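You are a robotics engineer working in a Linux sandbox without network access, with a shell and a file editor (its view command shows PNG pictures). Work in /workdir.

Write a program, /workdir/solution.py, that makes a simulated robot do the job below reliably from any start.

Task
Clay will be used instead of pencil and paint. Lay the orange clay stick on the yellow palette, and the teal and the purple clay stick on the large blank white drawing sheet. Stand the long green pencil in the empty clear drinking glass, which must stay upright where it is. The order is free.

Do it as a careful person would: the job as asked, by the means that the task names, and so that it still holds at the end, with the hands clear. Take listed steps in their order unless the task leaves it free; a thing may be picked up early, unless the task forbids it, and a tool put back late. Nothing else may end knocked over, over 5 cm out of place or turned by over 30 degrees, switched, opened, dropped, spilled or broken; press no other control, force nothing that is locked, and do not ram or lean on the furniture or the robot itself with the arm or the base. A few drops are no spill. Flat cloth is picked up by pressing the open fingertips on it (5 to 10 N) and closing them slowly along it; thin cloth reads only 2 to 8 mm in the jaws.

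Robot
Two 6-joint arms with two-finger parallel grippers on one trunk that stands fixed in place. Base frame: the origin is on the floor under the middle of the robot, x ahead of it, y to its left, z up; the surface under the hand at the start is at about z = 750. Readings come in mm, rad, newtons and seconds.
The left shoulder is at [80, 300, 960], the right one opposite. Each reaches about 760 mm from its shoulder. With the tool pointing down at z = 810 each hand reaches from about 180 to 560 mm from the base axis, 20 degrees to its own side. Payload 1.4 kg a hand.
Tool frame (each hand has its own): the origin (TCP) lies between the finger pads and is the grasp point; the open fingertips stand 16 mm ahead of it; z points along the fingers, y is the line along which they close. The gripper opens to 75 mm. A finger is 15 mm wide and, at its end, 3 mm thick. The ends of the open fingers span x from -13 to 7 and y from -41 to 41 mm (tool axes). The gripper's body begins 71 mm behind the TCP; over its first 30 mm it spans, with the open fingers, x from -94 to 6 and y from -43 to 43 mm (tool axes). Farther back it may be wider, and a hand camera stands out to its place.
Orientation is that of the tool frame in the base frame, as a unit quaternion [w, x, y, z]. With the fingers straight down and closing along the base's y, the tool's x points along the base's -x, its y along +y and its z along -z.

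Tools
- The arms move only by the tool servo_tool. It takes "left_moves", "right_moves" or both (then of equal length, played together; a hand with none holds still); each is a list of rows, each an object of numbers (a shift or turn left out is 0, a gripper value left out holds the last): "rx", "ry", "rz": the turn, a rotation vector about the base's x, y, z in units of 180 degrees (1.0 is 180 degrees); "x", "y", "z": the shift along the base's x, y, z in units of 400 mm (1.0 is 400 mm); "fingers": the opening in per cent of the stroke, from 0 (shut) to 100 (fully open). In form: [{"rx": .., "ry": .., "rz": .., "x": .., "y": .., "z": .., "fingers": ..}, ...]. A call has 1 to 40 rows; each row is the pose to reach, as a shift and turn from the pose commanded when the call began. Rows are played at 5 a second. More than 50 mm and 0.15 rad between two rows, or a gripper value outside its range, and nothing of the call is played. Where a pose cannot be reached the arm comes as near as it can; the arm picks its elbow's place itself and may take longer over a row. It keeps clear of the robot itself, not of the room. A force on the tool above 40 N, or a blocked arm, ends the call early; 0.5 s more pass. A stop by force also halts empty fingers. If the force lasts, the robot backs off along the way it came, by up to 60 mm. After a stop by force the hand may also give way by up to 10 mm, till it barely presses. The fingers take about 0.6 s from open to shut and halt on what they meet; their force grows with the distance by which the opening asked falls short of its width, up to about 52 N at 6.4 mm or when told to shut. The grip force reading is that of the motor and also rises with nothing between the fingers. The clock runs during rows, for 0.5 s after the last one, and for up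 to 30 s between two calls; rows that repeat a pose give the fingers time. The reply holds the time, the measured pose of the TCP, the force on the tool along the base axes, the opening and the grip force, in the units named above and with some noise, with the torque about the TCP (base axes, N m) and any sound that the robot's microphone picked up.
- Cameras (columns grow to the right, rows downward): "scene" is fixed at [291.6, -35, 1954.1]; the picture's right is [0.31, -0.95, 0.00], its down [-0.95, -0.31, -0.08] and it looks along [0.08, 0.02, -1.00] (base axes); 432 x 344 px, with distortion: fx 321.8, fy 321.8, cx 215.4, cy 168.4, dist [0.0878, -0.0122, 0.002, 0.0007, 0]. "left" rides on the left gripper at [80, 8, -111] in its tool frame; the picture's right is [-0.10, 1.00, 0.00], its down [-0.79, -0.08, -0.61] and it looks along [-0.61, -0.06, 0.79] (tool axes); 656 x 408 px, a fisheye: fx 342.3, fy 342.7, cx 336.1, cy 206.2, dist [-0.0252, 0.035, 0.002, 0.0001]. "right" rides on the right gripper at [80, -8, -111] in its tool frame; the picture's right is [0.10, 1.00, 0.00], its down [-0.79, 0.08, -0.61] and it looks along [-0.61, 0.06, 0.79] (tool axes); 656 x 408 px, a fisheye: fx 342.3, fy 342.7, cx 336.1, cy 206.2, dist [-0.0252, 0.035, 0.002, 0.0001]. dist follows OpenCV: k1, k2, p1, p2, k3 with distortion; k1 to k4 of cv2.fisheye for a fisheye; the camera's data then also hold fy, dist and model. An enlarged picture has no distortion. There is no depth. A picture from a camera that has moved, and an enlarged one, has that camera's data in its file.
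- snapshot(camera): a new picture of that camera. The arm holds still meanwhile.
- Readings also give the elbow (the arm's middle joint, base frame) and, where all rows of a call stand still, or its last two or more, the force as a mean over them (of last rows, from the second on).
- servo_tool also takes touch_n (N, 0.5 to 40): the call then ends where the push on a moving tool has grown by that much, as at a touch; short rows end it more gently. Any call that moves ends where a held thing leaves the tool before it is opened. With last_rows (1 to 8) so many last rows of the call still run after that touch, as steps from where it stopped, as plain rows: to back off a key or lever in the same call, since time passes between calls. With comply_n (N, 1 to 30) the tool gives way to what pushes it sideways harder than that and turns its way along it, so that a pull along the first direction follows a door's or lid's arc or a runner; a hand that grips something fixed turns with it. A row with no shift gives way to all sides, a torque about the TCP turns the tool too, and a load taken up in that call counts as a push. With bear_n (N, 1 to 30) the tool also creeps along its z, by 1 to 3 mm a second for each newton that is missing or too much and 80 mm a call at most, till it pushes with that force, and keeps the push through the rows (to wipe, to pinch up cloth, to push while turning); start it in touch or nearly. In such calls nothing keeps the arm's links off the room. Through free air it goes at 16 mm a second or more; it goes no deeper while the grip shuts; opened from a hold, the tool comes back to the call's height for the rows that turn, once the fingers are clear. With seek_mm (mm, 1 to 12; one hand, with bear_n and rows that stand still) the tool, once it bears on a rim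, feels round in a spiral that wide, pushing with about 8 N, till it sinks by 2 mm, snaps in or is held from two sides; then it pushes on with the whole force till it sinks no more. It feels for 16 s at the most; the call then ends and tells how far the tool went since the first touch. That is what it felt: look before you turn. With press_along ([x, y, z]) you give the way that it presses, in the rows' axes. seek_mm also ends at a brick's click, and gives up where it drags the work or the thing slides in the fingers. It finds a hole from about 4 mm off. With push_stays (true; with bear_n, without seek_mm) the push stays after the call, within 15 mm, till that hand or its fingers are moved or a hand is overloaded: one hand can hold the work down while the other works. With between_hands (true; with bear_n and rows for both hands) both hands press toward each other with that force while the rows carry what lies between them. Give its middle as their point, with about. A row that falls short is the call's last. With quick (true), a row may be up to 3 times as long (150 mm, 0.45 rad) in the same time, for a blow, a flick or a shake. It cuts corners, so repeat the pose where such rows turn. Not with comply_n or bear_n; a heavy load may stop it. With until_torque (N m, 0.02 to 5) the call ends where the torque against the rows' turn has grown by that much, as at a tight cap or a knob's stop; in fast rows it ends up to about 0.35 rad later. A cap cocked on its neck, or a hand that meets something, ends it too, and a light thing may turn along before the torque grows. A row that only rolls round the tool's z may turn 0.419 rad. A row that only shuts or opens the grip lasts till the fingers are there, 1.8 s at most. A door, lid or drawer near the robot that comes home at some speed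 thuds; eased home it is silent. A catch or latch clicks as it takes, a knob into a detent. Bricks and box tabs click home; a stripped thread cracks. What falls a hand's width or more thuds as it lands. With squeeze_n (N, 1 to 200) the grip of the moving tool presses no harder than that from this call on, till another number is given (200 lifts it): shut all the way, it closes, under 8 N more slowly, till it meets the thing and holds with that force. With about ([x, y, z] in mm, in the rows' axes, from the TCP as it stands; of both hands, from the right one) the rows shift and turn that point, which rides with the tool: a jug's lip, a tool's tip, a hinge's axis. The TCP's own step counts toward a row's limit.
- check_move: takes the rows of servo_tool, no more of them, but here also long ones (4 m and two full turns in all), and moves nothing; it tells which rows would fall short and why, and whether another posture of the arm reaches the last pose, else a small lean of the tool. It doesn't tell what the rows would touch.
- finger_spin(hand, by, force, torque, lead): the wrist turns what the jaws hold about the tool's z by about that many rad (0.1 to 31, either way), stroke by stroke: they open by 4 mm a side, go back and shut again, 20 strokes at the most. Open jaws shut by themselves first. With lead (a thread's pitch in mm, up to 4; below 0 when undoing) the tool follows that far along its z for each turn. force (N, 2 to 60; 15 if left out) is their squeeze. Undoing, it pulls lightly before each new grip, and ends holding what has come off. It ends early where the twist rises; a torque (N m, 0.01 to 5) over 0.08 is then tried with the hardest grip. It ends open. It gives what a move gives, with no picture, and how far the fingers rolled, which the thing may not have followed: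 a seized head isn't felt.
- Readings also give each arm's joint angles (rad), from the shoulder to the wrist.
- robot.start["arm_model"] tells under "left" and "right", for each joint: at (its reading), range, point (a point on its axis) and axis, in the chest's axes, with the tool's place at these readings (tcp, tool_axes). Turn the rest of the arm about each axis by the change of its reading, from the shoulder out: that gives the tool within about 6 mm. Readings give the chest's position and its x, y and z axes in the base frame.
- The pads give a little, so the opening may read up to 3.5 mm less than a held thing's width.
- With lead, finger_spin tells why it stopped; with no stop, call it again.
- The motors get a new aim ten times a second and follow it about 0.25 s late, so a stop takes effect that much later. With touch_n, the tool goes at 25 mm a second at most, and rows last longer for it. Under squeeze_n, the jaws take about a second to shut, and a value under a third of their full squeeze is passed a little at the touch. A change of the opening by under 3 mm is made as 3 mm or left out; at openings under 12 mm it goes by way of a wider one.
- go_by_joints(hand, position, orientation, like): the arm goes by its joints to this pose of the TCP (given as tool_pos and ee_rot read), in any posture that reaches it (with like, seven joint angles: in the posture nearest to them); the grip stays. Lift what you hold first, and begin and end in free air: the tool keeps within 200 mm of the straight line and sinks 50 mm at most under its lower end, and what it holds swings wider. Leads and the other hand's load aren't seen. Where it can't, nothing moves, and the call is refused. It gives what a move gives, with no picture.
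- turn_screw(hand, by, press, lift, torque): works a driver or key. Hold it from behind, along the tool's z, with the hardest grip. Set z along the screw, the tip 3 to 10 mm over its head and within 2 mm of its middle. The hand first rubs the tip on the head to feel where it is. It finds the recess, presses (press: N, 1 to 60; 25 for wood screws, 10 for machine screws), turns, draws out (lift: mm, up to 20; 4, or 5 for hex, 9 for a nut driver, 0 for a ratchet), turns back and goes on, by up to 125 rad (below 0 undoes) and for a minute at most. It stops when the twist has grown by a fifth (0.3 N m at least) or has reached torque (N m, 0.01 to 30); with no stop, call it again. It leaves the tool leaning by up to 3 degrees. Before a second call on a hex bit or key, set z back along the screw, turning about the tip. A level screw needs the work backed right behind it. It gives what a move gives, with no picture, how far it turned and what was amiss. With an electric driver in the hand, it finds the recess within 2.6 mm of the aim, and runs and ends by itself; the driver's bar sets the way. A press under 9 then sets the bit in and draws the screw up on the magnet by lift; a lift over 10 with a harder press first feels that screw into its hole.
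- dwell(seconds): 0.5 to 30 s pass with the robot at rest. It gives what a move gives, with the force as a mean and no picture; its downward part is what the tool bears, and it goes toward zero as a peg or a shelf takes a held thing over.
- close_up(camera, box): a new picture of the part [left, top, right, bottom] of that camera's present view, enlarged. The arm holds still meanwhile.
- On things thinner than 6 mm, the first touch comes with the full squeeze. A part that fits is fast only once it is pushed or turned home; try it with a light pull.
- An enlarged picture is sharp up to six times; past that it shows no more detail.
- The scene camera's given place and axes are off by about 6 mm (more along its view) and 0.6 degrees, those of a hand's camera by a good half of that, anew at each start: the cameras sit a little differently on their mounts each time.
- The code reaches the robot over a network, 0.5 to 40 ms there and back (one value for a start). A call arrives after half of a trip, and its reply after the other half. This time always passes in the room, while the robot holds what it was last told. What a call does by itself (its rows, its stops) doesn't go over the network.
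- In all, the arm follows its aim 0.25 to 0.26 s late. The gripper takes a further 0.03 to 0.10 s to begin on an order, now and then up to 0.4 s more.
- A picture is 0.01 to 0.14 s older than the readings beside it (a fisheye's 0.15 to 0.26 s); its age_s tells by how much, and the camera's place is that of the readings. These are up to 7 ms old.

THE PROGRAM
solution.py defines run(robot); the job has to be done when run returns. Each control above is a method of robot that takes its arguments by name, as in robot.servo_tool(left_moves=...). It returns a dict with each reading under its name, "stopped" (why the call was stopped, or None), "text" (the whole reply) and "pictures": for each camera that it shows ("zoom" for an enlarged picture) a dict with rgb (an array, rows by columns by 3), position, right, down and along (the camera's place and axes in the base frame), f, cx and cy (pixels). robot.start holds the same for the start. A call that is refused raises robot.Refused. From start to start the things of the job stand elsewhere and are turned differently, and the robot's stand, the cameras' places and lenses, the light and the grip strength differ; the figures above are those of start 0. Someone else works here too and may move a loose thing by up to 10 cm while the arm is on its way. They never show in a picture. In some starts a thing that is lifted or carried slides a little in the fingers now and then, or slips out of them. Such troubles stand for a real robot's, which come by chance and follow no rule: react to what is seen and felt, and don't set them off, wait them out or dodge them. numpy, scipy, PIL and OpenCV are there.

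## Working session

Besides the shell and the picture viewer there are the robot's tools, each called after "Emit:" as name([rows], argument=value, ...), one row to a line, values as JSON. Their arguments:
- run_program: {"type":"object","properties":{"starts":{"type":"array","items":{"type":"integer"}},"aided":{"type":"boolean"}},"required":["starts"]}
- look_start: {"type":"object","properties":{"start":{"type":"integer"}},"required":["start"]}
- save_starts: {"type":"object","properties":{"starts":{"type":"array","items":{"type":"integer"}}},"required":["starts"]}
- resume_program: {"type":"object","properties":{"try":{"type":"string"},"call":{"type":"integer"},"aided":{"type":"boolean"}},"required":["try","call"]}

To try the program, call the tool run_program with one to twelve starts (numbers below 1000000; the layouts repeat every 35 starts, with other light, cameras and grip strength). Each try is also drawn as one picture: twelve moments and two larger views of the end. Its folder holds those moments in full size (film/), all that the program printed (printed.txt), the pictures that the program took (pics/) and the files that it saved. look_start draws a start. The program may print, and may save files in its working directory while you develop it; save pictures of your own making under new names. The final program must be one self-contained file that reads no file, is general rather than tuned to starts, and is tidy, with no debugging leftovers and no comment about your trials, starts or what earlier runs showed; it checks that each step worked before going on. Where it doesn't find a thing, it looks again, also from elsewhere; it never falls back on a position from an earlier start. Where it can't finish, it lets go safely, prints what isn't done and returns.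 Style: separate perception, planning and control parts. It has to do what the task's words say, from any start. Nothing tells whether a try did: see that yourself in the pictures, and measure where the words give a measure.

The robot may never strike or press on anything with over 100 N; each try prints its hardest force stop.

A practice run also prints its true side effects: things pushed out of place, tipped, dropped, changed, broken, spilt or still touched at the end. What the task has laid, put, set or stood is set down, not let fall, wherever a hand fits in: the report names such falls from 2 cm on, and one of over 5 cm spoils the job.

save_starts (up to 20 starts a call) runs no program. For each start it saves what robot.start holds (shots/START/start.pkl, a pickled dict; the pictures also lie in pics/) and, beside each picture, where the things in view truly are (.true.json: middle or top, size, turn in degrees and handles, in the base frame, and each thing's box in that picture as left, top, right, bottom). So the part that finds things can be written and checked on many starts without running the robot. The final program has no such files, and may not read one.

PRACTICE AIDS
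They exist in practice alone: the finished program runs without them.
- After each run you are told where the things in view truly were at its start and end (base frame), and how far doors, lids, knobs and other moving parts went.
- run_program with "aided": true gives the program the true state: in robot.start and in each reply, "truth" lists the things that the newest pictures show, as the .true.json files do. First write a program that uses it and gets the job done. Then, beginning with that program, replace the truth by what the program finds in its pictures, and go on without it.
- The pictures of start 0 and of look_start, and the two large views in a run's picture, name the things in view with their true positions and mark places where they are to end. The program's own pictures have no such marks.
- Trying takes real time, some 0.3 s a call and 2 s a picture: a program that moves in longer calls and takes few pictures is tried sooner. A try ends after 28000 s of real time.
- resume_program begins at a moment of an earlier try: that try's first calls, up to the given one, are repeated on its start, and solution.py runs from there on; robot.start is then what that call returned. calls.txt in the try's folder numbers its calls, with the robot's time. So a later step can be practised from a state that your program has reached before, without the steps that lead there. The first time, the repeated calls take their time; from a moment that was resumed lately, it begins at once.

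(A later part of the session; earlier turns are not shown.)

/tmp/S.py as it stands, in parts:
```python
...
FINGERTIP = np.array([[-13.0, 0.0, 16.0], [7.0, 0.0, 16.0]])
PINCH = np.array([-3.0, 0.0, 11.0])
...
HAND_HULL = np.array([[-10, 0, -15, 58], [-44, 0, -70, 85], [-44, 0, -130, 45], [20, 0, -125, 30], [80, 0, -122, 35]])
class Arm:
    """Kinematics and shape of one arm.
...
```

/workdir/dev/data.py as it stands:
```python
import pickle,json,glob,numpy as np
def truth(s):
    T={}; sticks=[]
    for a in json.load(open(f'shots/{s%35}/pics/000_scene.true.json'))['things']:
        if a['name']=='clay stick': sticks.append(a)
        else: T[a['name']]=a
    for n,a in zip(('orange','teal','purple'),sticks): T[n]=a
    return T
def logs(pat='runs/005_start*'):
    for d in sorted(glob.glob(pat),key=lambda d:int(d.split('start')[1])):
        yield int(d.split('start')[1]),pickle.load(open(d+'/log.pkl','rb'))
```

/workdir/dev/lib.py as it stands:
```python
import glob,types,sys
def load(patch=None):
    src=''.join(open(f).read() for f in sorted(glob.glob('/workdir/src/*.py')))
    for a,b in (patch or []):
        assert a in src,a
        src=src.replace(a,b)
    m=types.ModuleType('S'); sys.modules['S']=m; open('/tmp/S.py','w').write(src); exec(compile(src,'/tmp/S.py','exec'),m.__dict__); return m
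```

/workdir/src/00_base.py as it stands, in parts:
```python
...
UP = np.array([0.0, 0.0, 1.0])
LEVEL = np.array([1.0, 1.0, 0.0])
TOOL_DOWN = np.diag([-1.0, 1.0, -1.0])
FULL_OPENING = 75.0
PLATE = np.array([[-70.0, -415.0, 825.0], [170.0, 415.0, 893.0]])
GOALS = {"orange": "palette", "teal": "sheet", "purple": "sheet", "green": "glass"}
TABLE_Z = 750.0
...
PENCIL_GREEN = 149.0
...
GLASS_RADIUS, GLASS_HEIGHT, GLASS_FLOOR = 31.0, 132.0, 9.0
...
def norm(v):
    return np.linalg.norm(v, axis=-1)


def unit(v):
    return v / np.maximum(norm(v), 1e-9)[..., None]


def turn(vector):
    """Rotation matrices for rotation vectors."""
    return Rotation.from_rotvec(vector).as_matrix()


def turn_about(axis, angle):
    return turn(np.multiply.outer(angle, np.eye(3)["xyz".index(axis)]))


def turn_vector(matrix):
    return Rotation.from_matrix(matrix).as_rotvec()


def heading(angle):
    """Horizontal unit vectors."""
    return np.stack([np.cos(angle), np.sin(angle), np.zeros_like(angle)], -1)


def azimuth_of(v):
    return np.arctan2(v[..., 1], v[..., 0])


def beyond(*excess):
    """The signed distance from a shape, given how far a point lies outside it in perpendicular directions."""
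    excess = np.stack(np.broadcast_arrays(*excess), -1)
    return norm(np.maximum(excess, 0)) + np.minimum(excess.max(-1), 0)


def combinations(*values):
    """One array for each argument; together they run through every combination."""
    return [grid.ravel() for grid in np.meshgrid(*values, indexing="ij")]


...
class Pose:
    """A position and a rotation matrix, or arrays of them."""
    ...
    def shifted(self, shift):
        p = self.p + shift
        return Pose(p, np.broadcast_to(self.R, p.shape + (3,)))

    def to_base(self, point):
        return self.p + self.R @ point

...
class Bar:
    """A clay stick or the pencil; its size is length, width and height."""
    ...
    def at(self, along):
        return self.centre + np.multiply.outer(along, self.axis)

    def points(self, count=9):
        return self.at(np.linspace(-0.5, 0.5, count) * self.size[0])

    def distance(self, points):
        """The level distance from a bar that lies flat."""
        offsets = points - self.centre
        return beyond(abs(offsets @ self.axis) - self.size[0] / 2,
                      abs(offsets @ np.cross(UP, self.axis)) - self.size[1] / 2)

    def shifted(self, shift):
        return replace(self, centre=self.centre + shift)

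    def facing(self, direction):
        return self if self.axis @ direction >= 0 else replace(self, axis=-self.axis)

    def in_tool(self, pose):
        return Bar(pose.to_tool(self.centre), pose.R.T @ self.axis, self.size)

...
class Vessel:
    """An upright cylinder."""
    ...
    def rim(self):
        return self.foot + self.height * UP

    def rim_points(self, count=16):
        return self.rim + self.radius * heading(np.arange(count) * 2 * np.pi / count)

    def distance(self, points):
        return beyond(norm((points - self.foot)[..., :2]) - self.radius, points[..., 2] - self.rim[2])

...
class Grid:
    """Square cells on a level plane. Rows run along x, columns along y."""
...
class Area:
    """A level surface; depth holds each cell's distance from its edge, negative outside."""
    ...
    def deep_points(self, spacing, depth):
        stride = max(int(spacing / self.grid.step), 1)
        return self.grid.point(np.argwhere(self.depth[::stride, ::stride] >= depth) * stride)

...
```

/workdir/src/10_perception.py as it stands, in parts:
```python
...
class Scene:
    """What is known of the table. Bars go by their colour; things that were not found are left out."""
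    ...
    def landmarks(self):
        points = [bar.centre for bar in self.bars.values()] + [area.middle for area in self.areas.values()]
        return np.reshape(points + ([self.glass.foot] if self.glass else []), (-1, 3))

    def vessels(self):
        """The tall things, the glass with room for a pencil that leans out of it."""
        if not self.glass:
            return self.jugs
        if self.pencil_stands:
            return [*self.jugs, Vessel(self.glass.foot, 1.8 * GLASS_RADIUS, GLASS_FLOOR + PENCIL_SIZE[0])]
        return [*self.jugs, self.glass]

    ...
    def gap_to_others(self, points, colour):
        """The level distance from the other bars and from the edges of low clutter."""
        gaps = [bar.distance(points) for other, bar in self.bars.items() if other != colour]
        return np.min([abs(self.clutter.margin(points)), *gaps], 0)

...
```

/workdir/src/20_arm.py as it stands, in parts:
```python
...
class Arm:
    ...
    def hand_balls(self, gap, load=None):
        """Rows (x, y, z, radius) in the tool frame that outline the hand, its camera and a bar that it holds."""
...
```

```bash
cd /workdir && cat > src/21_planning.py <<'E'


# ---------------------------------------------------------------- planning: grips, goals and routes

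MAST = Vessel(np.array([0.0, 0.0, PLATE[1, 2]]), 40.0, 1000.0)
OWN_LANE, NEAR_THINGS = 430.0, 270.0
LOW_CLUTTER = 20.0
CARRY_HEIGHT = 40.0
HIGH_HOVER, LOW_HOVER = 70.0, 14.0
PENCIL_GRIP = 32.0
ABOVE_RIM = 32.0
PARK_HEIGHT = 985.0
LEAST_SLACK = 0.05


def shortfall(value, good, bad, weight=1.0):
    """A cost that is zero at good and beyond, rises to the weight at bad, and is infinite past that."""
    return np.where(value < bad, np.inf, weight * (np.maximum(good - value, 0) / (good - bad)) ** 2)


def sight_gaps(camera, points, centres, radii):
    """For each point, by how much its line of sight to the camera misses the balls."""
    rays = unit(camera - points)[..., None, :, :]
    offsets = centres[..., None, :] - points[..., None, :, :]
    along = np.maximum((offsets * rays).sum(-1, keepdims=True), 0)
    return (norm(offsets - along * rays) - radii[:, None]).min(-2)


def tool_rotation(azimuth, pitch=0.0, roll=0.0):
    """Fingers down and the hand's camera behind them, seen along the azimuth; pitch tips the fingers forward."""
    return turn_about("z", azimuth) @ turn_about("x", roll) @ turn_about("y", -pitch) @ TOOL_DOWN


def hover(pose, distance):
    """A little higher, and drawn back along the fingers."""
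    return pose.shifted(12 * UP - distance * pose.R[..., 2])


@dataclass(frozen=True)
class Grip:
    """How the fingers take a bar that lies flat; the hand's camera is on the side away from the bar's axis."""
    slide: float
    pitch: float
    roll: float
    opening: float

    def pose(self, centre, azimuth, surface):
        """The pose with the fingertips level with the surface."""
        R = tool_rotation(azimuth, self.pitch, self.roll)
        p = (centre + np.asarray(self.slide)[..., None] * heading(azimuth) - R @ PINCH) * LEVEL
        return Pose(p + (surface - (R[..., 2, :] @ FINGERTIP.T).min(-1))[..., None] * UP, R)

    def load(self, size):
        """The bar in the tool frame once the fingers have squared it, its axis pointing to the longer end."""
        bar = Bar(size[2] / 2 * UP, heading(0.0 if self.slide < 0 else np.pi), size)
        return bar.in_tool(replace(self, roll=0.0).pose(np.zeros(3), np.array(0.0), 0.0))


@dataclass(frozen=True)
class Pick:
    cost: float
    hand: str
    bar: Bar
    grip: Grip
    surface: float
    clearance: float

    @property
    def pose(self):
        return self.grip.pose(self.bar.centre, azimuth_of(self.bar.axis), self.surface)


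@dataclass(frozen=True)
class Goal:
    cost: float
    pose: Pose


def cheapest(costs, poses):
    return Goal(costs.min(), poses[costs.argmin()]) if len(costs) and np.isfinite(costs.min()) else None


class Planner:
    """Plans for one arm while the other stands still. Without a scene, all below a glass's height is taken as solid."""

    def __init__(self, arm, other_balls, camera, scene):
        self.arm, self.other_balls, self.camera, self.scene = arm, other_balls, camera, scene
        self.vessels = [MAST] + (scene.vessels() if scene else [])
        self.landmarks = scene.landmarks() if scene else np.zeros((0, 3))
        self.floor = TABLE_Z + (LOW_CLUTTER if scene and scene.glass else GLASS_HEIGHT + LOW_CLUTTER)

    def clearance(self, centres, radii):
        """From tall things, from the robot itself, and from the unknown space away from the job."""
        gaps = [vessel.distance(centres) for vessel in self.vessels]
        gaps.append(beyond(*np.moveaxis(abs(centres - PLATE.mean(0)) - np.ptp(PLATE, axis=0) / 2, -1, 0)))
        gaps += [norm(centres - centre) - radius for centre, radius in zip(*self.other_balls)]
        known = [OWN_LANE - abs(centres[..., 1])] + [NEAR_THINGS - norm((centres - point)[..., :2])
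                                                     for point in self.landmarks]
        return (np.min([*gaps, np.max(known, 0)], 0) - radii).min(-1)

    def clearance_at(self, poses, in_tool):
        """The clearance at each of the poses; those out of reach have none."""
        result = np.zeros(len(poses.p))
        reached = self.arm.reach(poses) > 0
        if reached.any():
            result[reached] = self.clearance(*self.arm.balls(self.arm.posture(poses[reached]), in_tool))
        return result

    def reach_cost(self, *poses):
        return shortfall(np.min([self.arm.reach(pose) for pose in poses], 0), 0.4, LEAST_SLACK, 5)

    def picks(self, colour):
        """Ways to take that bar, the cheapest first, one for each pitch and end."""
        bar, picks = self.scene.bars[colour], {}
        reach = bar.size[0] / 2 - PENCIL_GRIP
        slides = [-reach, reach] if colour == "green" else [0.0, -9.0, 9.0, -18.0, 18.0]
        sign, slide, pitch, roll = combinations([1.0, -1.0], slides, np.radians([0, -12, -24, 12, 22, 32, 40]),
                                                np.radians([0, -8, 8]))
        palette = self.scene.areas.get("palette")
        surface = palette.z if palette and palette.margin(bar.centre) > 0 else TABLE_Z
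        poses = Grip(slide, pitch, roll, 0.0).pose(bar.centre, azimuth_of(sign[:, None] * bar.axis), surface)
        shape_cost = (self.reach_cost(poses, hover(poses, HIGH_HOVER), poses.shifted(CARRY_HEIGHT * UP))
                      + (pitch / 0.6) ** 2 + (roll / 0.1) ** 2 + (slide / 16) ** 2 * (colour != "green"))
        for margin, margin_cost in ((13.0, 0.0), (9.0, 0.7), (6.0, 2.0)):
            opening = bar.size[1] + 2 * margin
            balls = self.arm.hand_balls(opening)
            clearance = np.minimum(self.clearance_at(poses, balls), self.clearance_at(hover(poses, LOW_HOVER), balls))
            arriving = self.clearance_at(hover(poses, HIGH_HOVER), self.arm.hand_balls(opening + 20))
            tips = [poses.to_base([x, side * (opening / 2 + 2), 16]) for x in (-13, -3, 7) for side in (-1, 1)]
            tip_room = np.maximum(self.scene.gap_to_others(np.array(tips), colour).min(0), -4)
            costs = (shape_cost + margin_cost + shortfall(clearance, 50, 8, 10) + shortfall(arriving, 60, 15, 6)
                     + shortfall(tip_room, 12, -4, 12))
            for i in np.flatnonzero(np.isfinite(costs)):
                kind = (pitch[i], slide[i] if colour == "green" else 0)
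                if kind not in picks or costs[i] < picks[kind].cost:
                    picks[kind] = Pick(costs[i], self.arm.hand, bar.facing(sign[i] * bar.axis),
                                       Grip(slide[i], pitch[i], roll[i], opening), surface, clearance[i])
        return sorted(picks.values(), key=lambda pick: pick.cost)

    def spot(self, colour, area, grip, size, coming_from):
        """The pose at which the held bar lies on the area, well inside it and apart from other things."""
        centres = area.deep_points(18, max(area.depth.max() - 70, 35))
        index, azimuth = combinations(np.arange(len(centres)), np.radians(np.arange(0, 360, 15)))
        poses = replace(grip, roll=0.0).pose(centres[index], azimuth, area.z)
        outline = centres[index] + np.linspace(-0.5, 0.5, 5)[:, None, None] * size[0] * heading(azimuth)
        others = [bar.distance(outline).min(0) for other, bar in self.scene.bars.items() if other != colour]
        if area.z == TABLE_Z:
            others.append(-self.scene.clutter.margin(outline).max(0))
        costs = (self.reach_cost(poses, poses.shifted(CARRY_HEIGHT * UP))
                 + shortfall(area.margin(outline).min(0), 70, 20, 6) + sum(shortfall(gap, 50, 22, 5) for gap in others)
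                 + norm(poses.p - coming_from.p) / 400 + norm(turn_vector(poses.R @ coming_from.R.T)) / 4)
        best = np.argsort(costs)[:300]
        clearance = self.clearance_at(poses[best], self.arm.hand_balls(grip.opening))
        return cheapest(costs[best] + shortfall(clearance, 60, 20, 8), poses[best])

    @staticmethod
    def upright(load, azimuth, lean, low_end):
        """Poses at which the held pencil stands with its low end at that point, leaning by a rotation vector."""
        across = np.cross(load.axis, [0.0, 1.0, 0.0])
        own = np.array([unit(np.cross(across, load.axis)), unit(across), load.axis])
        R = turn(lean) @ turn_about("z", azimuth) @ TOOL_DOWN @ (own * [[1], [np.linalg.det(own)], [1]])
        return Pose(low_end - R @ load.at(load.size[0] / 2), R)

    def sight_cost(self, poses, load):
        """What speaks against these poses if the scene camera is to show the pencil's low end and the rim."""
        centres, radii = self.arm.balls(self.arm.posture(poses), self.arm.hand_balls(load.size[1]))
        low_green = poses.to_base(load.at(PENCIL_GREEN / 2))[:, None]
        end_gap = sight_gaps(self.camera, low_green, centres, radii)[:, 0]
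        rim_seen = (sight_gaps(self.camera, self.scene.glass.rim_points(12), centres, radii) > 14).mean(-1)
        return shortfall(end_gap, 32, 13, 5) + shortfall(rim_seen, 0.8, 0.0, 4)

    def insertion(self, load):
        """A pose above the glass for looking at the pencil's low end, and the pose at which it stands inside."""
        glass, down = self.scene.glass, GLASS_HEIGHT - GLASS_FLOOR + ABOVE_RIM
        azimuth, tip_x, tip_y = combinations(np.radians(np.arange(0, 360, 7.5)), *[np.radians([0, -6, 6])] * 2)
        lean = np.stack([tip_x, tip_y, 0 * tip_x], -1)
        seated = self.upright(load, azimuth, lean, glass.foot + GLASS_FLOOR * UP + np.cross(lean, -55 * UP))
        above = self.upright(load, azimuth, lean, glass.rim + ABOVE_RIM * UP)
        costs = self.reach_cost(seated, above, withdrawn(seated)) + (norm(lean) / 0.08) ** 2
        for poses, gap in ((seated, 50.0), (withdrawn(seated), 50.0), (seated.shifted(down * UP), 8.0)):
            costs += shortfall(self.clearance_at(poses, self.arm.hand_balls(gap)), 35, 8, 3)
        best = None
        for i in np.argsort(costs)[:14]:
            if not np.isfinite(costs[i]):
                break
            swing, more_x, more_y = combinations(np.radians([0, -15, 15]), *[np.radians([0, -10, 10, -20, 20])] * 2)
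            more = np.stack([more_x, more_y, 0 * more_x], -1)
            looks = self.upright(load, azimuth[i] + swing, lean[i] + more, glass.rim + ABOVE_RIM * UP)
            look = cheapest(costs[i] + self.reach_cost(looks) + self.sight_cost(looks, load)
                            + shortfall(self.clearance_at(looks, self.arm.hand_balls(8.0)), 50, 20, 3)
                            + (norm(more) / 0.22) ** 2 + (swing / 0.3) ** 2, looks)
            if look and (not best or look.cost < best[0].cost):
                best = (look, seated[i])
        return best

    def finish_cost(self, colour, pick):
        """What it costs to bring the bar to its goal after this pick."""
        if colour == "green":
            plan = self.insertion(pick.grip.load(pick.bar.size))
            return plan[0].cost if plan else np.inf
        goal = self.spot(colour, self.scene.areas[GOALS[colour]], pick.grip, pick.bar.size, pick.pose)
        return goal.cost if goal else np.inf

    def best_pick(self, colour, to_beat=np.inf):
        """The pick that is cheapest together with what follows it."""
        best = None
        for pick in self.picks(colour):
            if pick.cost >= to_beat:
                break
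            cost = pick.cost + self.finish_cost(colour, pick)
            if cost < to_beat:
                best, to_beat = replace(pick, cost=cost), cost
        return best

    def parking_poses(self, radii):
        radius, azimuth = combinations(radii, np.radians(np.arange(-80, 81, 16)))
        return Pose(self.arm.base + radius[:, None] * heading(azimuth) + PARK_HEIGHT * UP, tool_rotation(azimuth))

    def hiding(self, poses, points):
        """The share of the points that the arm hides from the scene camera."""
        return (sight_gaps(self.camera, points, *self.arm.balls(self.arm.posture(poses), HAND_HULL)) < 12).mean(-1)

    def park(self, points, in_tool):
        """A drawn-in pose that hides few of the points."""
        poses = self.parking_poses([150.0, 210.0])
        costs = (40 * self.hiding(poses, points) + abs(self.arm.posture(poses)[:, 0]) / 3 + self.reach_cost(poses) / 5
                 + shortfall(self.clearance_at(poses, in_tool), 40, 15))
        return cheapest(costs, poses)

    def lookouts(self):
        """Poses from which the hand's camera overlooks the table."""
        poses = self.parking_poses([240.0, 400.0])[::2]
        return poses[(self.arm.reach(poses) > 0.15) & (self.clearance_at(poses, self.arm.hand_balls(FULL_OPENING)) > 35)]

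    def route(self, start, goal, in_tool, lift_cost):
        """Three legs of poses (up, across, down) that lead clear of everything, or None."""
        first, last = self.arm.posture(start), self.arm.posture(goal)
        share = np.linspace(0, 1, 25)[:, None]
        swept = self.arm.pose(first + (last - first) * share)
        way = goal.p - start.p
        inward = unit((self.arm.base - (start.p + goal.p) / 2) * LEVEL)
        sideways = np.cross(UP, unit(way * LEVEL))
        bulges = [np.zeros(3)] + [size * sideways for size in (60, -60, 130, -130)] + [90 * inward, 180 * inward]
        heights = [0.0] + [z for z in (830, 880, 940, 1000, 1060, 1120) if z > min(start.p[2], goal.p[2]) + 15]
        options = []
        for line, bulge, height in product((start.p + way * share, swept.p), bulges, heights):
            up, down = (max(height - end.p[2], 0) * UP for end in (start, goal))
            across = line + up + (down - up) * share + np.sin(np.pi * share) * bulge
            legs = [start.shifted(up * share[::4]), Pose(across, swept.R), goal.shifted(down * share[::-4])]
            length = sum(norm(np.diff(leg.p, axis=0)).sum() for leg in legs)
            options.append((length + lift_cost * (across[:, 2].max() - max(start.p[2], goal.p[2])), legs))
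        best = (np.inf, None)
        for cost, legs in sorted(options, key=lambda option: option[0]):
            if cost >= best[0]:
                break
            cost += self.route_risk(Pose(np.concatenate([leg.p for leg in legs]),
                                         np.concatenate([leg.R for leg in legs])), in_tool)
            if cost < best[0]:
                best = (cost, legs)
        return best[1]

    def route_risk(self, poses, in_tool):
        """A cost, in mm of way, for coming near to things; infinite if the poses can't be followed."""
        slack, posture = self.arm.reach(poses), self.arm.posture(poses)
        if slack.min() < min(LEAST_SLACK, slack[0] - 0.01) or abs(np.diff(posture, axis=0)).max() > 0.5:
            return np.inf
        centres, radii = self.arm.balls(posture, in_tool)
        clearance = self.clearance(centres, radii)
        height = (centres[..., 2] - radii).min(-1) - self.floor
        if any(gap.min() < min(least, gap[0] - 3, gap[-1] - 3) for gap, least in ((clearance, 20), (height, 12))):
            return np.inf
        risk = (np.maximum(55 - clearance, 0) / 15) ** 2 + (np.maximum(0.2 - slack, 0) / 0.1) ** 2
        return risk[1:] @ norm(np.diff(centres, axis=0)).max(-1)


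def withdrawn(pose):
    """Drawn back level from a pencil that stands in the glass."""
    return pose.shifted(15 * UP - 75 * unit(pose.R[..., 2] * LEVEL))
E
cat > dev/fake.py <<'E'
"""Scene from the truth (offline)."""
import numpy as np,pickle,cv2
from data import truth
def bar_of(S,a):
    if 'corners' in a:
        c=np.array(a['corners']); d=max((c[1]-c[0],c[3]-c[0]),key=np.linalg.norm); return S.Bar(np.array(a['centre']),S.unit(d*S.LEVEL),S.STICK_SIZE)
    return S.Bar(np.array(a['centre']),S.heading(np.radians(a['yaw'])),S.PENCIL_SIZE)
def scene(S,T):
    grid=S.Grid(np.array([100.,-600,750]),2.5); P=grid.point(np.moveaxis(np.indices((304,544)),0,-1))
    bars={c:bar_of(S,T[k]) for c,k in (('orange','orange'),('teal','teal'),('purple','purple'),('green','pencil'))}
    sh=bar_of(S,T['drawing sheet']); sh=S.replace(sh,size=S.SHEET_SIZE)
    pal=92-S.norm((P-T['paint palette']['centre'])[...,:2])
    ph=S.Bar(np.array(T['mobile phone']['centre']),S.heading(np.radians(T['mobile phone']['yaw'])),(153,71))
    g=S.Vessel(np.array(T['water glass']['centre'])*S.LEVEL+750*S.UP,31.,132.)
    jugs=[S.Vessel(np.array(T['water jug']['centre'])*S.LEVEL+750*S.UP,90.,130.)] if 'water jug' in T else []
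    return S.Scene(bars,{'palette':S.Area(S.Grid(np.array([100.,-600,762]),2.5),pal-5),'sheet':S.Area(grid,-sh.distance(P))},g,jugs,S.Area(grid,np.maximum(pal,-ph.distance(P))),False)
def setup(S,s):
    st=pickle.load(open(f'shots/{s%35}/start.pkl','rb')); A={h:S.Arm(st,h) for h in S.HANDS}
    return st,A,np.array(st['pictures']['scene']['position'])
def planners(S,A,cam,sc):
    out={}
    for h,o in (('left','right'),('right','left')):
        a=A[o]; p=S.Pose(a.base+[180,0,985],S.TOOL_DOWN)
        out[h]=S.Planner(A[h],a.balls(a.posture(p),S.HAND_HULL),cam,sc)
    return out
E
cat > dev/t_plan.py <<'E'
import sys,time; sys.path.insert(0,'dev')
import lib,fake,numpy as np
from data import truth
S=lib.load()
for s in eval(sys.argv[1]):
    st,A,cam=fake.setup(S,s); sc=fake.scene(S,truth(s)); P=fake.planners(S,A,cam,sc); o=[]; t0=time.time()
    for c in S.GOALS:
        best=None
        for h in S.HANDS:
            best=P[h].best_pick(c,best.cost if best else np.inf) or best
        if best: g=best.grip; o.append(f"{c[:2]}:{best.hand[0]} {best.cost:4.1f} c{best.clearance:2.0f} p{np.degrees(g.pitch):.0f} r{np.degrees(g.roll):.0f} s{g.slide:.0f} o{g.opening:.0f}".ljust(34))
        else: o.append((c[:2]+' NONE').ljust(34))
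    print(f'{s:2}',''.join(o),round(time.time()-t0,1))
E
python dev/t_plan.py "range(35)"; python - <<'E'
import sys; sys.path.insert(0,'dev'); import lib,fake; S=lib.load(); st,A,c=fake.setup(S,0); a=A['left']; print(a.base,a.shoulder,a.upper,a.fore,a.link)
E
```

```text
 0 or:r 17.9 c16 p-24 r0 s18 o37     te:l  1.4 c66 p32 r0 s0 o45       pu:l  0.5 c86 p12 r0 s0 o45       gr:r 10.7 c36 p40 r-8 s-62 o34     1.2
 1 or NONE                           te:l  0.7 c87 p0 r0 s0 o45        pu:l  0.8 c70 p-12 r0 s0 o45      gr:l 24.6 c 9 p12 r8 s-62 o34      0.8
 2 or:r 21.4 c15 p-24 r-8 s18 o31    te:l  1.4 c67 p32 r0 s0 o45       pu:l  0.5 c86 p12 r0 s0 o45       gr:r  3.1 c44 p-12 r-8 s62 o34     1.1
 3 or:r  2.3 c45 p0 r0 s-9 o45       te:l  1.4 c64 p32 r0 s0 o45       pu:l  0.5 c86 p12 r0 s0 o45       gr:l  3.5 c77 p0 r8 s62 o34        1.9
 4 or:r  4.9 c38 p22 r8 s0 o45       te:l  2.2 c69 p40 r0 s9 o45       pu:l  0.5 c86 p12 r0 s0 o45       gr:l  2.9 c61 p0 r8 s62 o34        1.8
 5 or:r  9.0 c34 p-24 r0 s9 o45      te:l  1.7 c71 p32 r0 s-9 o45      pu:l  0.5 c86 p12 r0 s0 o45       gr:r  9.9 c32 p40 r-8 s-62 o34     1.2
 6 or:r  8.6 c37 p-24 r0 s18 o45     te:l  2.0 c71 p32 r0 s-9 o45      pu:l  0.5 c86 p12 r0 s0 o45       gr:r 15.9 c18 p40 r-8 s-62 o26     1.2
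 7 or:r  2.3 c53 p12 r0 s0 o45       te:l  1.4 c54 p32 r0 s0 o45       pu:l  0.5 c86 p12 r0 s0 o45       gr:r 13.9 c72 p40 r0 s-62 o34      0.9
 8 or:r 11.6 c23 p40 r8 s-18 o37     te:l  1.4 c73 p32 r0 s0 o45       pu:l  0.4 c84 p0 r0 s0 o45        gr:l  4.1 c71 p0 r-8 s62 o34       2.4
 9 or:r  2.7 c43 p22 r0 s0 o45       te:l  1.9 c58 p40 r0 s0 o45       pu:l  0.5 c70 p12 r0 s0 o45       gr:l  4.0 c58 p0 r8 s62 o34        1.4
10 or:r  7.2 c38 p-24 r0 s18 o45     te:l  1.9 c70 p40 r0 s0 o45       pu:l  0.5 c70 p12 r0 s0 o45       gr:r  8.5 c45 p22 r0 s-62 o34      0.8
11 or:r  3.2 c39 p22 r0 s0 o45       te:l  1.4 c62 p32 r0 s0 o45       pu:l  0.5 c86 p12 r0 s0 o45       gr:l  4.2 c65 p-12 r8 s62 o34      1.7
12 or:r  4.1 c40 p40 r0 s-9 o45      te:l  1.4 c73 p32 r0 s0 o45       pu:l  0.4 c84 p0 r0 s0 o45        gr:r  5.0 c64 p0 r0 s62 o34        1.7
13 or:r  2.1 c53 p12 r0 s0 o45       te:l  1.9 c70 p40 r0 s0 o45       pu:l  0.5 c70 p12 r0 s0 o45       gr:l  6.9 c60 p-12 r8 s62 o34      1.3
14 or:r  1.9 c53 p12 r0 s0 o45       te:l  2.2 c49 p40 r0 s-9 o45      pu:l  0.5 c86 p12 r0 s0 o45       gr:r  0.9 c75 p-12 r0 s62 o34      1.9
15 or:r  3.4 c44 p40 r0 s0 o45       te:l  1.4 c67 p32 r0 s0 o45       pu:l  0.5 c86 p12 r0 s0 o45       gr:l  2.9 c70 p0 r8 s62 o34        1.8
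16 or:r  2.2 c53 p12 r0 s0 o45       te:l  3.4 c36 p40 r0 s-9 o45      pu:l  0.5 c86 p12 r0 s0 o45       gr:l  3.4 c52 p0 r-8 s62 o34       2.0
17 or:r  6.2 c46 p-24 r0 s9 o45      te:l  1.9 c70 p40 r0 s0 o45       pu:l  0.5 c70 p12 r0 s0 o45       gr:r  9.1 c77 p32 r0 s-62 o34      0.8
18 or:r  8.4 c40 p12 r8 s0 o31       te:l  1.4 c62 p32 r0 s0 o45       pu:l  0.5 c86 p12 r0 s0 o45       gr:r 11.4 c35 p-24 r0 s62 o20      1.1
19 or:r  2.1 c53 p12 r0 s0 o45       te:l  4.3 c36 p40 r0 s-18 o45     pu:l  0.5 c87 p12 r0 s0 o45       gr:r  6.4 c70 p22 r0 s-62 o34      1.5
20 or:r  2.6 c49 p22 r0 s0 o45       te:l  1.9 c67 p40 r0 s0 o45       pu:l  0.5 c70 p12 r0 s0 o45       gr:l 10.7 c65 p-24 r-8 s62 o34     1.0
21 or NONE                           te:l  1.9 c70 p40 r0 s0 o45       pu:l  0.5 c70 p12 r0 s0 o45       gr:r  1.6 c63 p-12 r0 s62 o34      1.3
22 or:l  2.8 c53 p12 r0 s0 o37       te:l  2.4 c56 p12 r0 s0 o45       pu:l  0.8 c101 p-12 r0 s0 o45     gr:l  4.2 c65 p32 r0 s-62 o34      1.5
23 or:r  5.8 c41 p22 r8 s0 o37       te:l  1.4 c62 p32 r0 s0 o45       pu:l  0.5 c86 p12 r0 s0 o45       gr:r  8.7 c28 p40 r0 s-62 o34      1.0
24 or:l  2.2 c47 p22 r0 s0 o45       te:l  1.3 c65 p0 r0 s0 o45        pu:l  0.8 c100 p-12 r0 s0 o45     gr:l  1.7 c70 p-12 r0 s62 o34      2.0
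25 or:r  7.1 c40 p-24 r0 s18 o45     te:l  1.9 c70 p40 r0 s0 o45       pu:l  0.5 c70 p12 r0 s0 o45       gr:l  3.9 c76 p0 r8 s62 o34        2.0
26 or:r  7.4 c40 p-24 r0 s18 o45     te:l  1.9 c70 p40 r0 s0 o45       pu:l  0.5 c70 p12 r0 s0 o45       gr:r 16.1 c28 p40 r-8 s-62 o34     0.8
27 or:r  5.5 c36 p40 r0 s-18 o45     te:l  1.4 c67 p32 r0 s0 o45       pu:l  0.5 c86 p12 r0 s0 o45       gr:r  6.6 c96 p32 r0 s-62 o34      1.1
28 or:r  2.6 c42 p32 r0 s0 o45       te:l  1.9 c70 p40 r0 s0 o45       pu:l  0.5 c70 p12 r0 s0 o45       gr:l  4.3 c63 p-12 r-8 s62 o34     1.5
29 or:r 10.3 c25 p0 r8 s0 o37        te:l  1.4 c72 p32 r0 s0 o45       pu:l  0.4 c84 p0 r0 s0 o45        gr:l  7.7 c29 p0 r-8 s62 o26       2.7
30 or:r  8.7 c29 p40 r8 s-18 o45     te:l  1.4 c73 p32 r0 s0 o45       pu:l  0.4 c84 p0 r0 s0 o45        gr:l  3.4 c67 p0 r-8 s62 o34       2.6
31 or:r  9.1 c29 p40 r8 s-9 o37      te:l  1.4 c69 p32 r0 s0 o45       pu:l  0.4 c84 p0 r0 s0 o45        gr:l  8.1 c31 p0 r8 s62 o34        1.9
32 or:r  2.3 c48 p12 r0 s0 o45       te:l  1.7 c43 p32 r0 s0 o45       pu:l  0.5 c86 p12 r0 s0 o45       gr:r  4.1 c88 p-24 r0 s62 o34      1.7
33 or:r  8.9 c35 p-24 r0 s18 o45     te:l  1.4 c66 p32 r0 s0 o45       pu:l  0.5 c86 p12 r0 s0 o45       gr:l  5.1 c72 p-12 r-8 s62 o34     1.5
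34 or:l  3.6 c53 p12 r0 s0 o37       te:l  9.7 c29 p40 r-8 s-18 o45    pu:l  0.8 c101 p-12 r0 s0 o45     gr:l  2.1 c55 p32 r0 s-62 o34      1.5
[ 59.9 300.    0. ] (20.000249847693375+960.1j) 263.9913246942662 252.23944906964695 (-0.09735259636518823-74.00395360662088j)
```

```bash
cd /workdir && cat > dev/t_tight.py <<'E'
import sys,time; sys.path.insert(0,'dev')
import lib,fake,numpy as np
from data import truth
S=lib.load()
def dist(self,points):
    h=np.clip((points[...,2]-750)/132,0,1); r=self.radius-(6*(1-h) if self.radius==31 else 0)
    return S.beyond(S.norm((points-self.foot)[...,:2])-r,points[...,2]-self.rim[2])
S.Vessel.distance=dist
for s,c in((0,'orange'),(1,'orange'),(2,'orange'),(21,'orange'),(8,'orange'),(29,'orange')):
    st,A,cam=fake.setup(S,s); sc=fake.scene(S,truth(s)); P=fake.planners(S,A,cam,sc); bar=sc.bars[c]
    d=sc.glass.foot-bar.centre; print(s,'along',round(d@bar.axis),'across',round(d@np.cross(S.UP,bar.axis)))
    for name,slides,rolls,yaws in(('base',[0,-18,18],[0,-8,8],[0]),('slide',[0,-18,18,-27,27],[0,-8,8],[0]),('roll',[0,-18,18,-27,27],[0,-14,14],[0]),('yaw20',[0,-18,18,-27,27],[0,-8,8],[0,-20,20]),('yaw35',[0,-18,18,-27,27],[0,-8,8],[0,-20,20,-35,35]),('all',[0,-18,18,-27,27],[0,-14,14],[0,-20,20,-35,35])):
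        best=(-99,)
        for h in S.HANDS:
          for yaw in np.radians(yaws):
            sign,slide,pitch,roll=S.combinations([1.,-1.],slides,np.radians([0,-12,-24,6,12,22,32,40]),np.radians(rolls))
            op=(19+12)/np.cos(yaw)+20*abs(np.tan(yaw))
            poses=S.Grip(0*slide,pitch,roll,0).pose(bar.centre+slide[:,None]*bar.axis,S.azimuth_of(sign[:,None]*bar.axis)+yaw,750.)
            ok=A[h].reach(poses)>0.05
            if not ok.any(): continue
            cl=np.where(ok,P[h].clearance_at(poses,A[h].hand_balls(op)),-99); i=cl.argmax()
            if cl[i]>best[0]: best=(round(cl[i]),h,'sl',slide[i],'p',round(np.degrees(pitch[i])),'r',round(np.degrees(roll[i])),'y',round(np.degrees(yaw)),'op',round(op))
        print('   ',name,*best)
E
python dev/t_tight.py
```

```text
0 along 16 across 62
    base 24 right sl -18 p -24 r -8 y 0 op 31
    slide 29 right sl -27 p -24 r -8 y 0 op 31
    roll 29 right sl -27 p -24 r -14 y 0 op 31
    yaw20 29 right sl -27 p -24 r -8 y 0 op 31
    yaw35 29 right sl -27 p -24 r -8 y 0 op 31
    all 29 right sl -27 p -24 r -14 y 0 op 31
1 along -16 across 59
    base -2 left sl 18 p 6 r 8 y 0 op 31
    slide -1 left sl 27 p 12 r 8 y 0 op 31
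    roll 8 right sl -27 p 40 r 14 y 0 op 31
    yaw20 8 left sl 27 p 6 r 8 y -20 op 40
    yaw35 9 left sl -27 p -24 r 0 y 35 op 52
    all 12 left sl 18 p 0 r 14 y -35 op 52
2 along 4 across 64
    base 18 right sl -18 p -24 r -8 y 0 op 31
    slide 24 right sl -27 p -24 r -8 y 0 op 31
    roll 24 right sl -27 p -24 r -14 y 0 op 31
    yaw20 24 right sl -27 p -24 r -8 y 0 op 31
    yaw35 24 right sl -27 p -24 r -8 y 0 op 31
    all 24 right sl -27 p -24 r -14 y 0 op 31
21 along -8 across 62
    base 9 right sl -18 p -24 r -8 y 0 op 31
    slide 15 right sl -27 p -24 r -8 y 0 op 31
    roll 19 right sl -27 p -24 r -14 y 0 op 31
    yaw20 15 right sl -27 p -24 r -8 y 0 op 31
    yaw35 15 right sl -27 p -24 r -8 y 0 op 31
    all 19 right sl -27 p -24 r -14 y 0 op 31
8 along 37 across 76
    base 25 right sl -18 p 40 r 8 y 0 op 31
    slide 53 right sl -27 p -24 r -8 y 0 op 31
    roll 41 right sl -27 p -24 r 0 y 0 op 31
    yaw20 53 right sl -27 p -24 r -8 y 0 op 31
    yaw35 53 right sl -27 p -24 r -8 y 0 op 31
    all 49 right sl -27 p -24 r -14 y -20 op 40
29 along -27 across 92
    base 30 right sl 18 p 12 r 8 y 0 op 31
    slide 30 right sl -27 p -24 r -8 y 0 op 31
    roll 39 right sl -27 p 40 r 14 y 0 op 31
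    yaw20 37 right sl 27 p 32 r 8 y 20 op 40
    yaw35 37 right sl 27 p 32 r 8 y 20 op 40
    all 45 right sl 27 p 40 r 14 y 20 op 40
```

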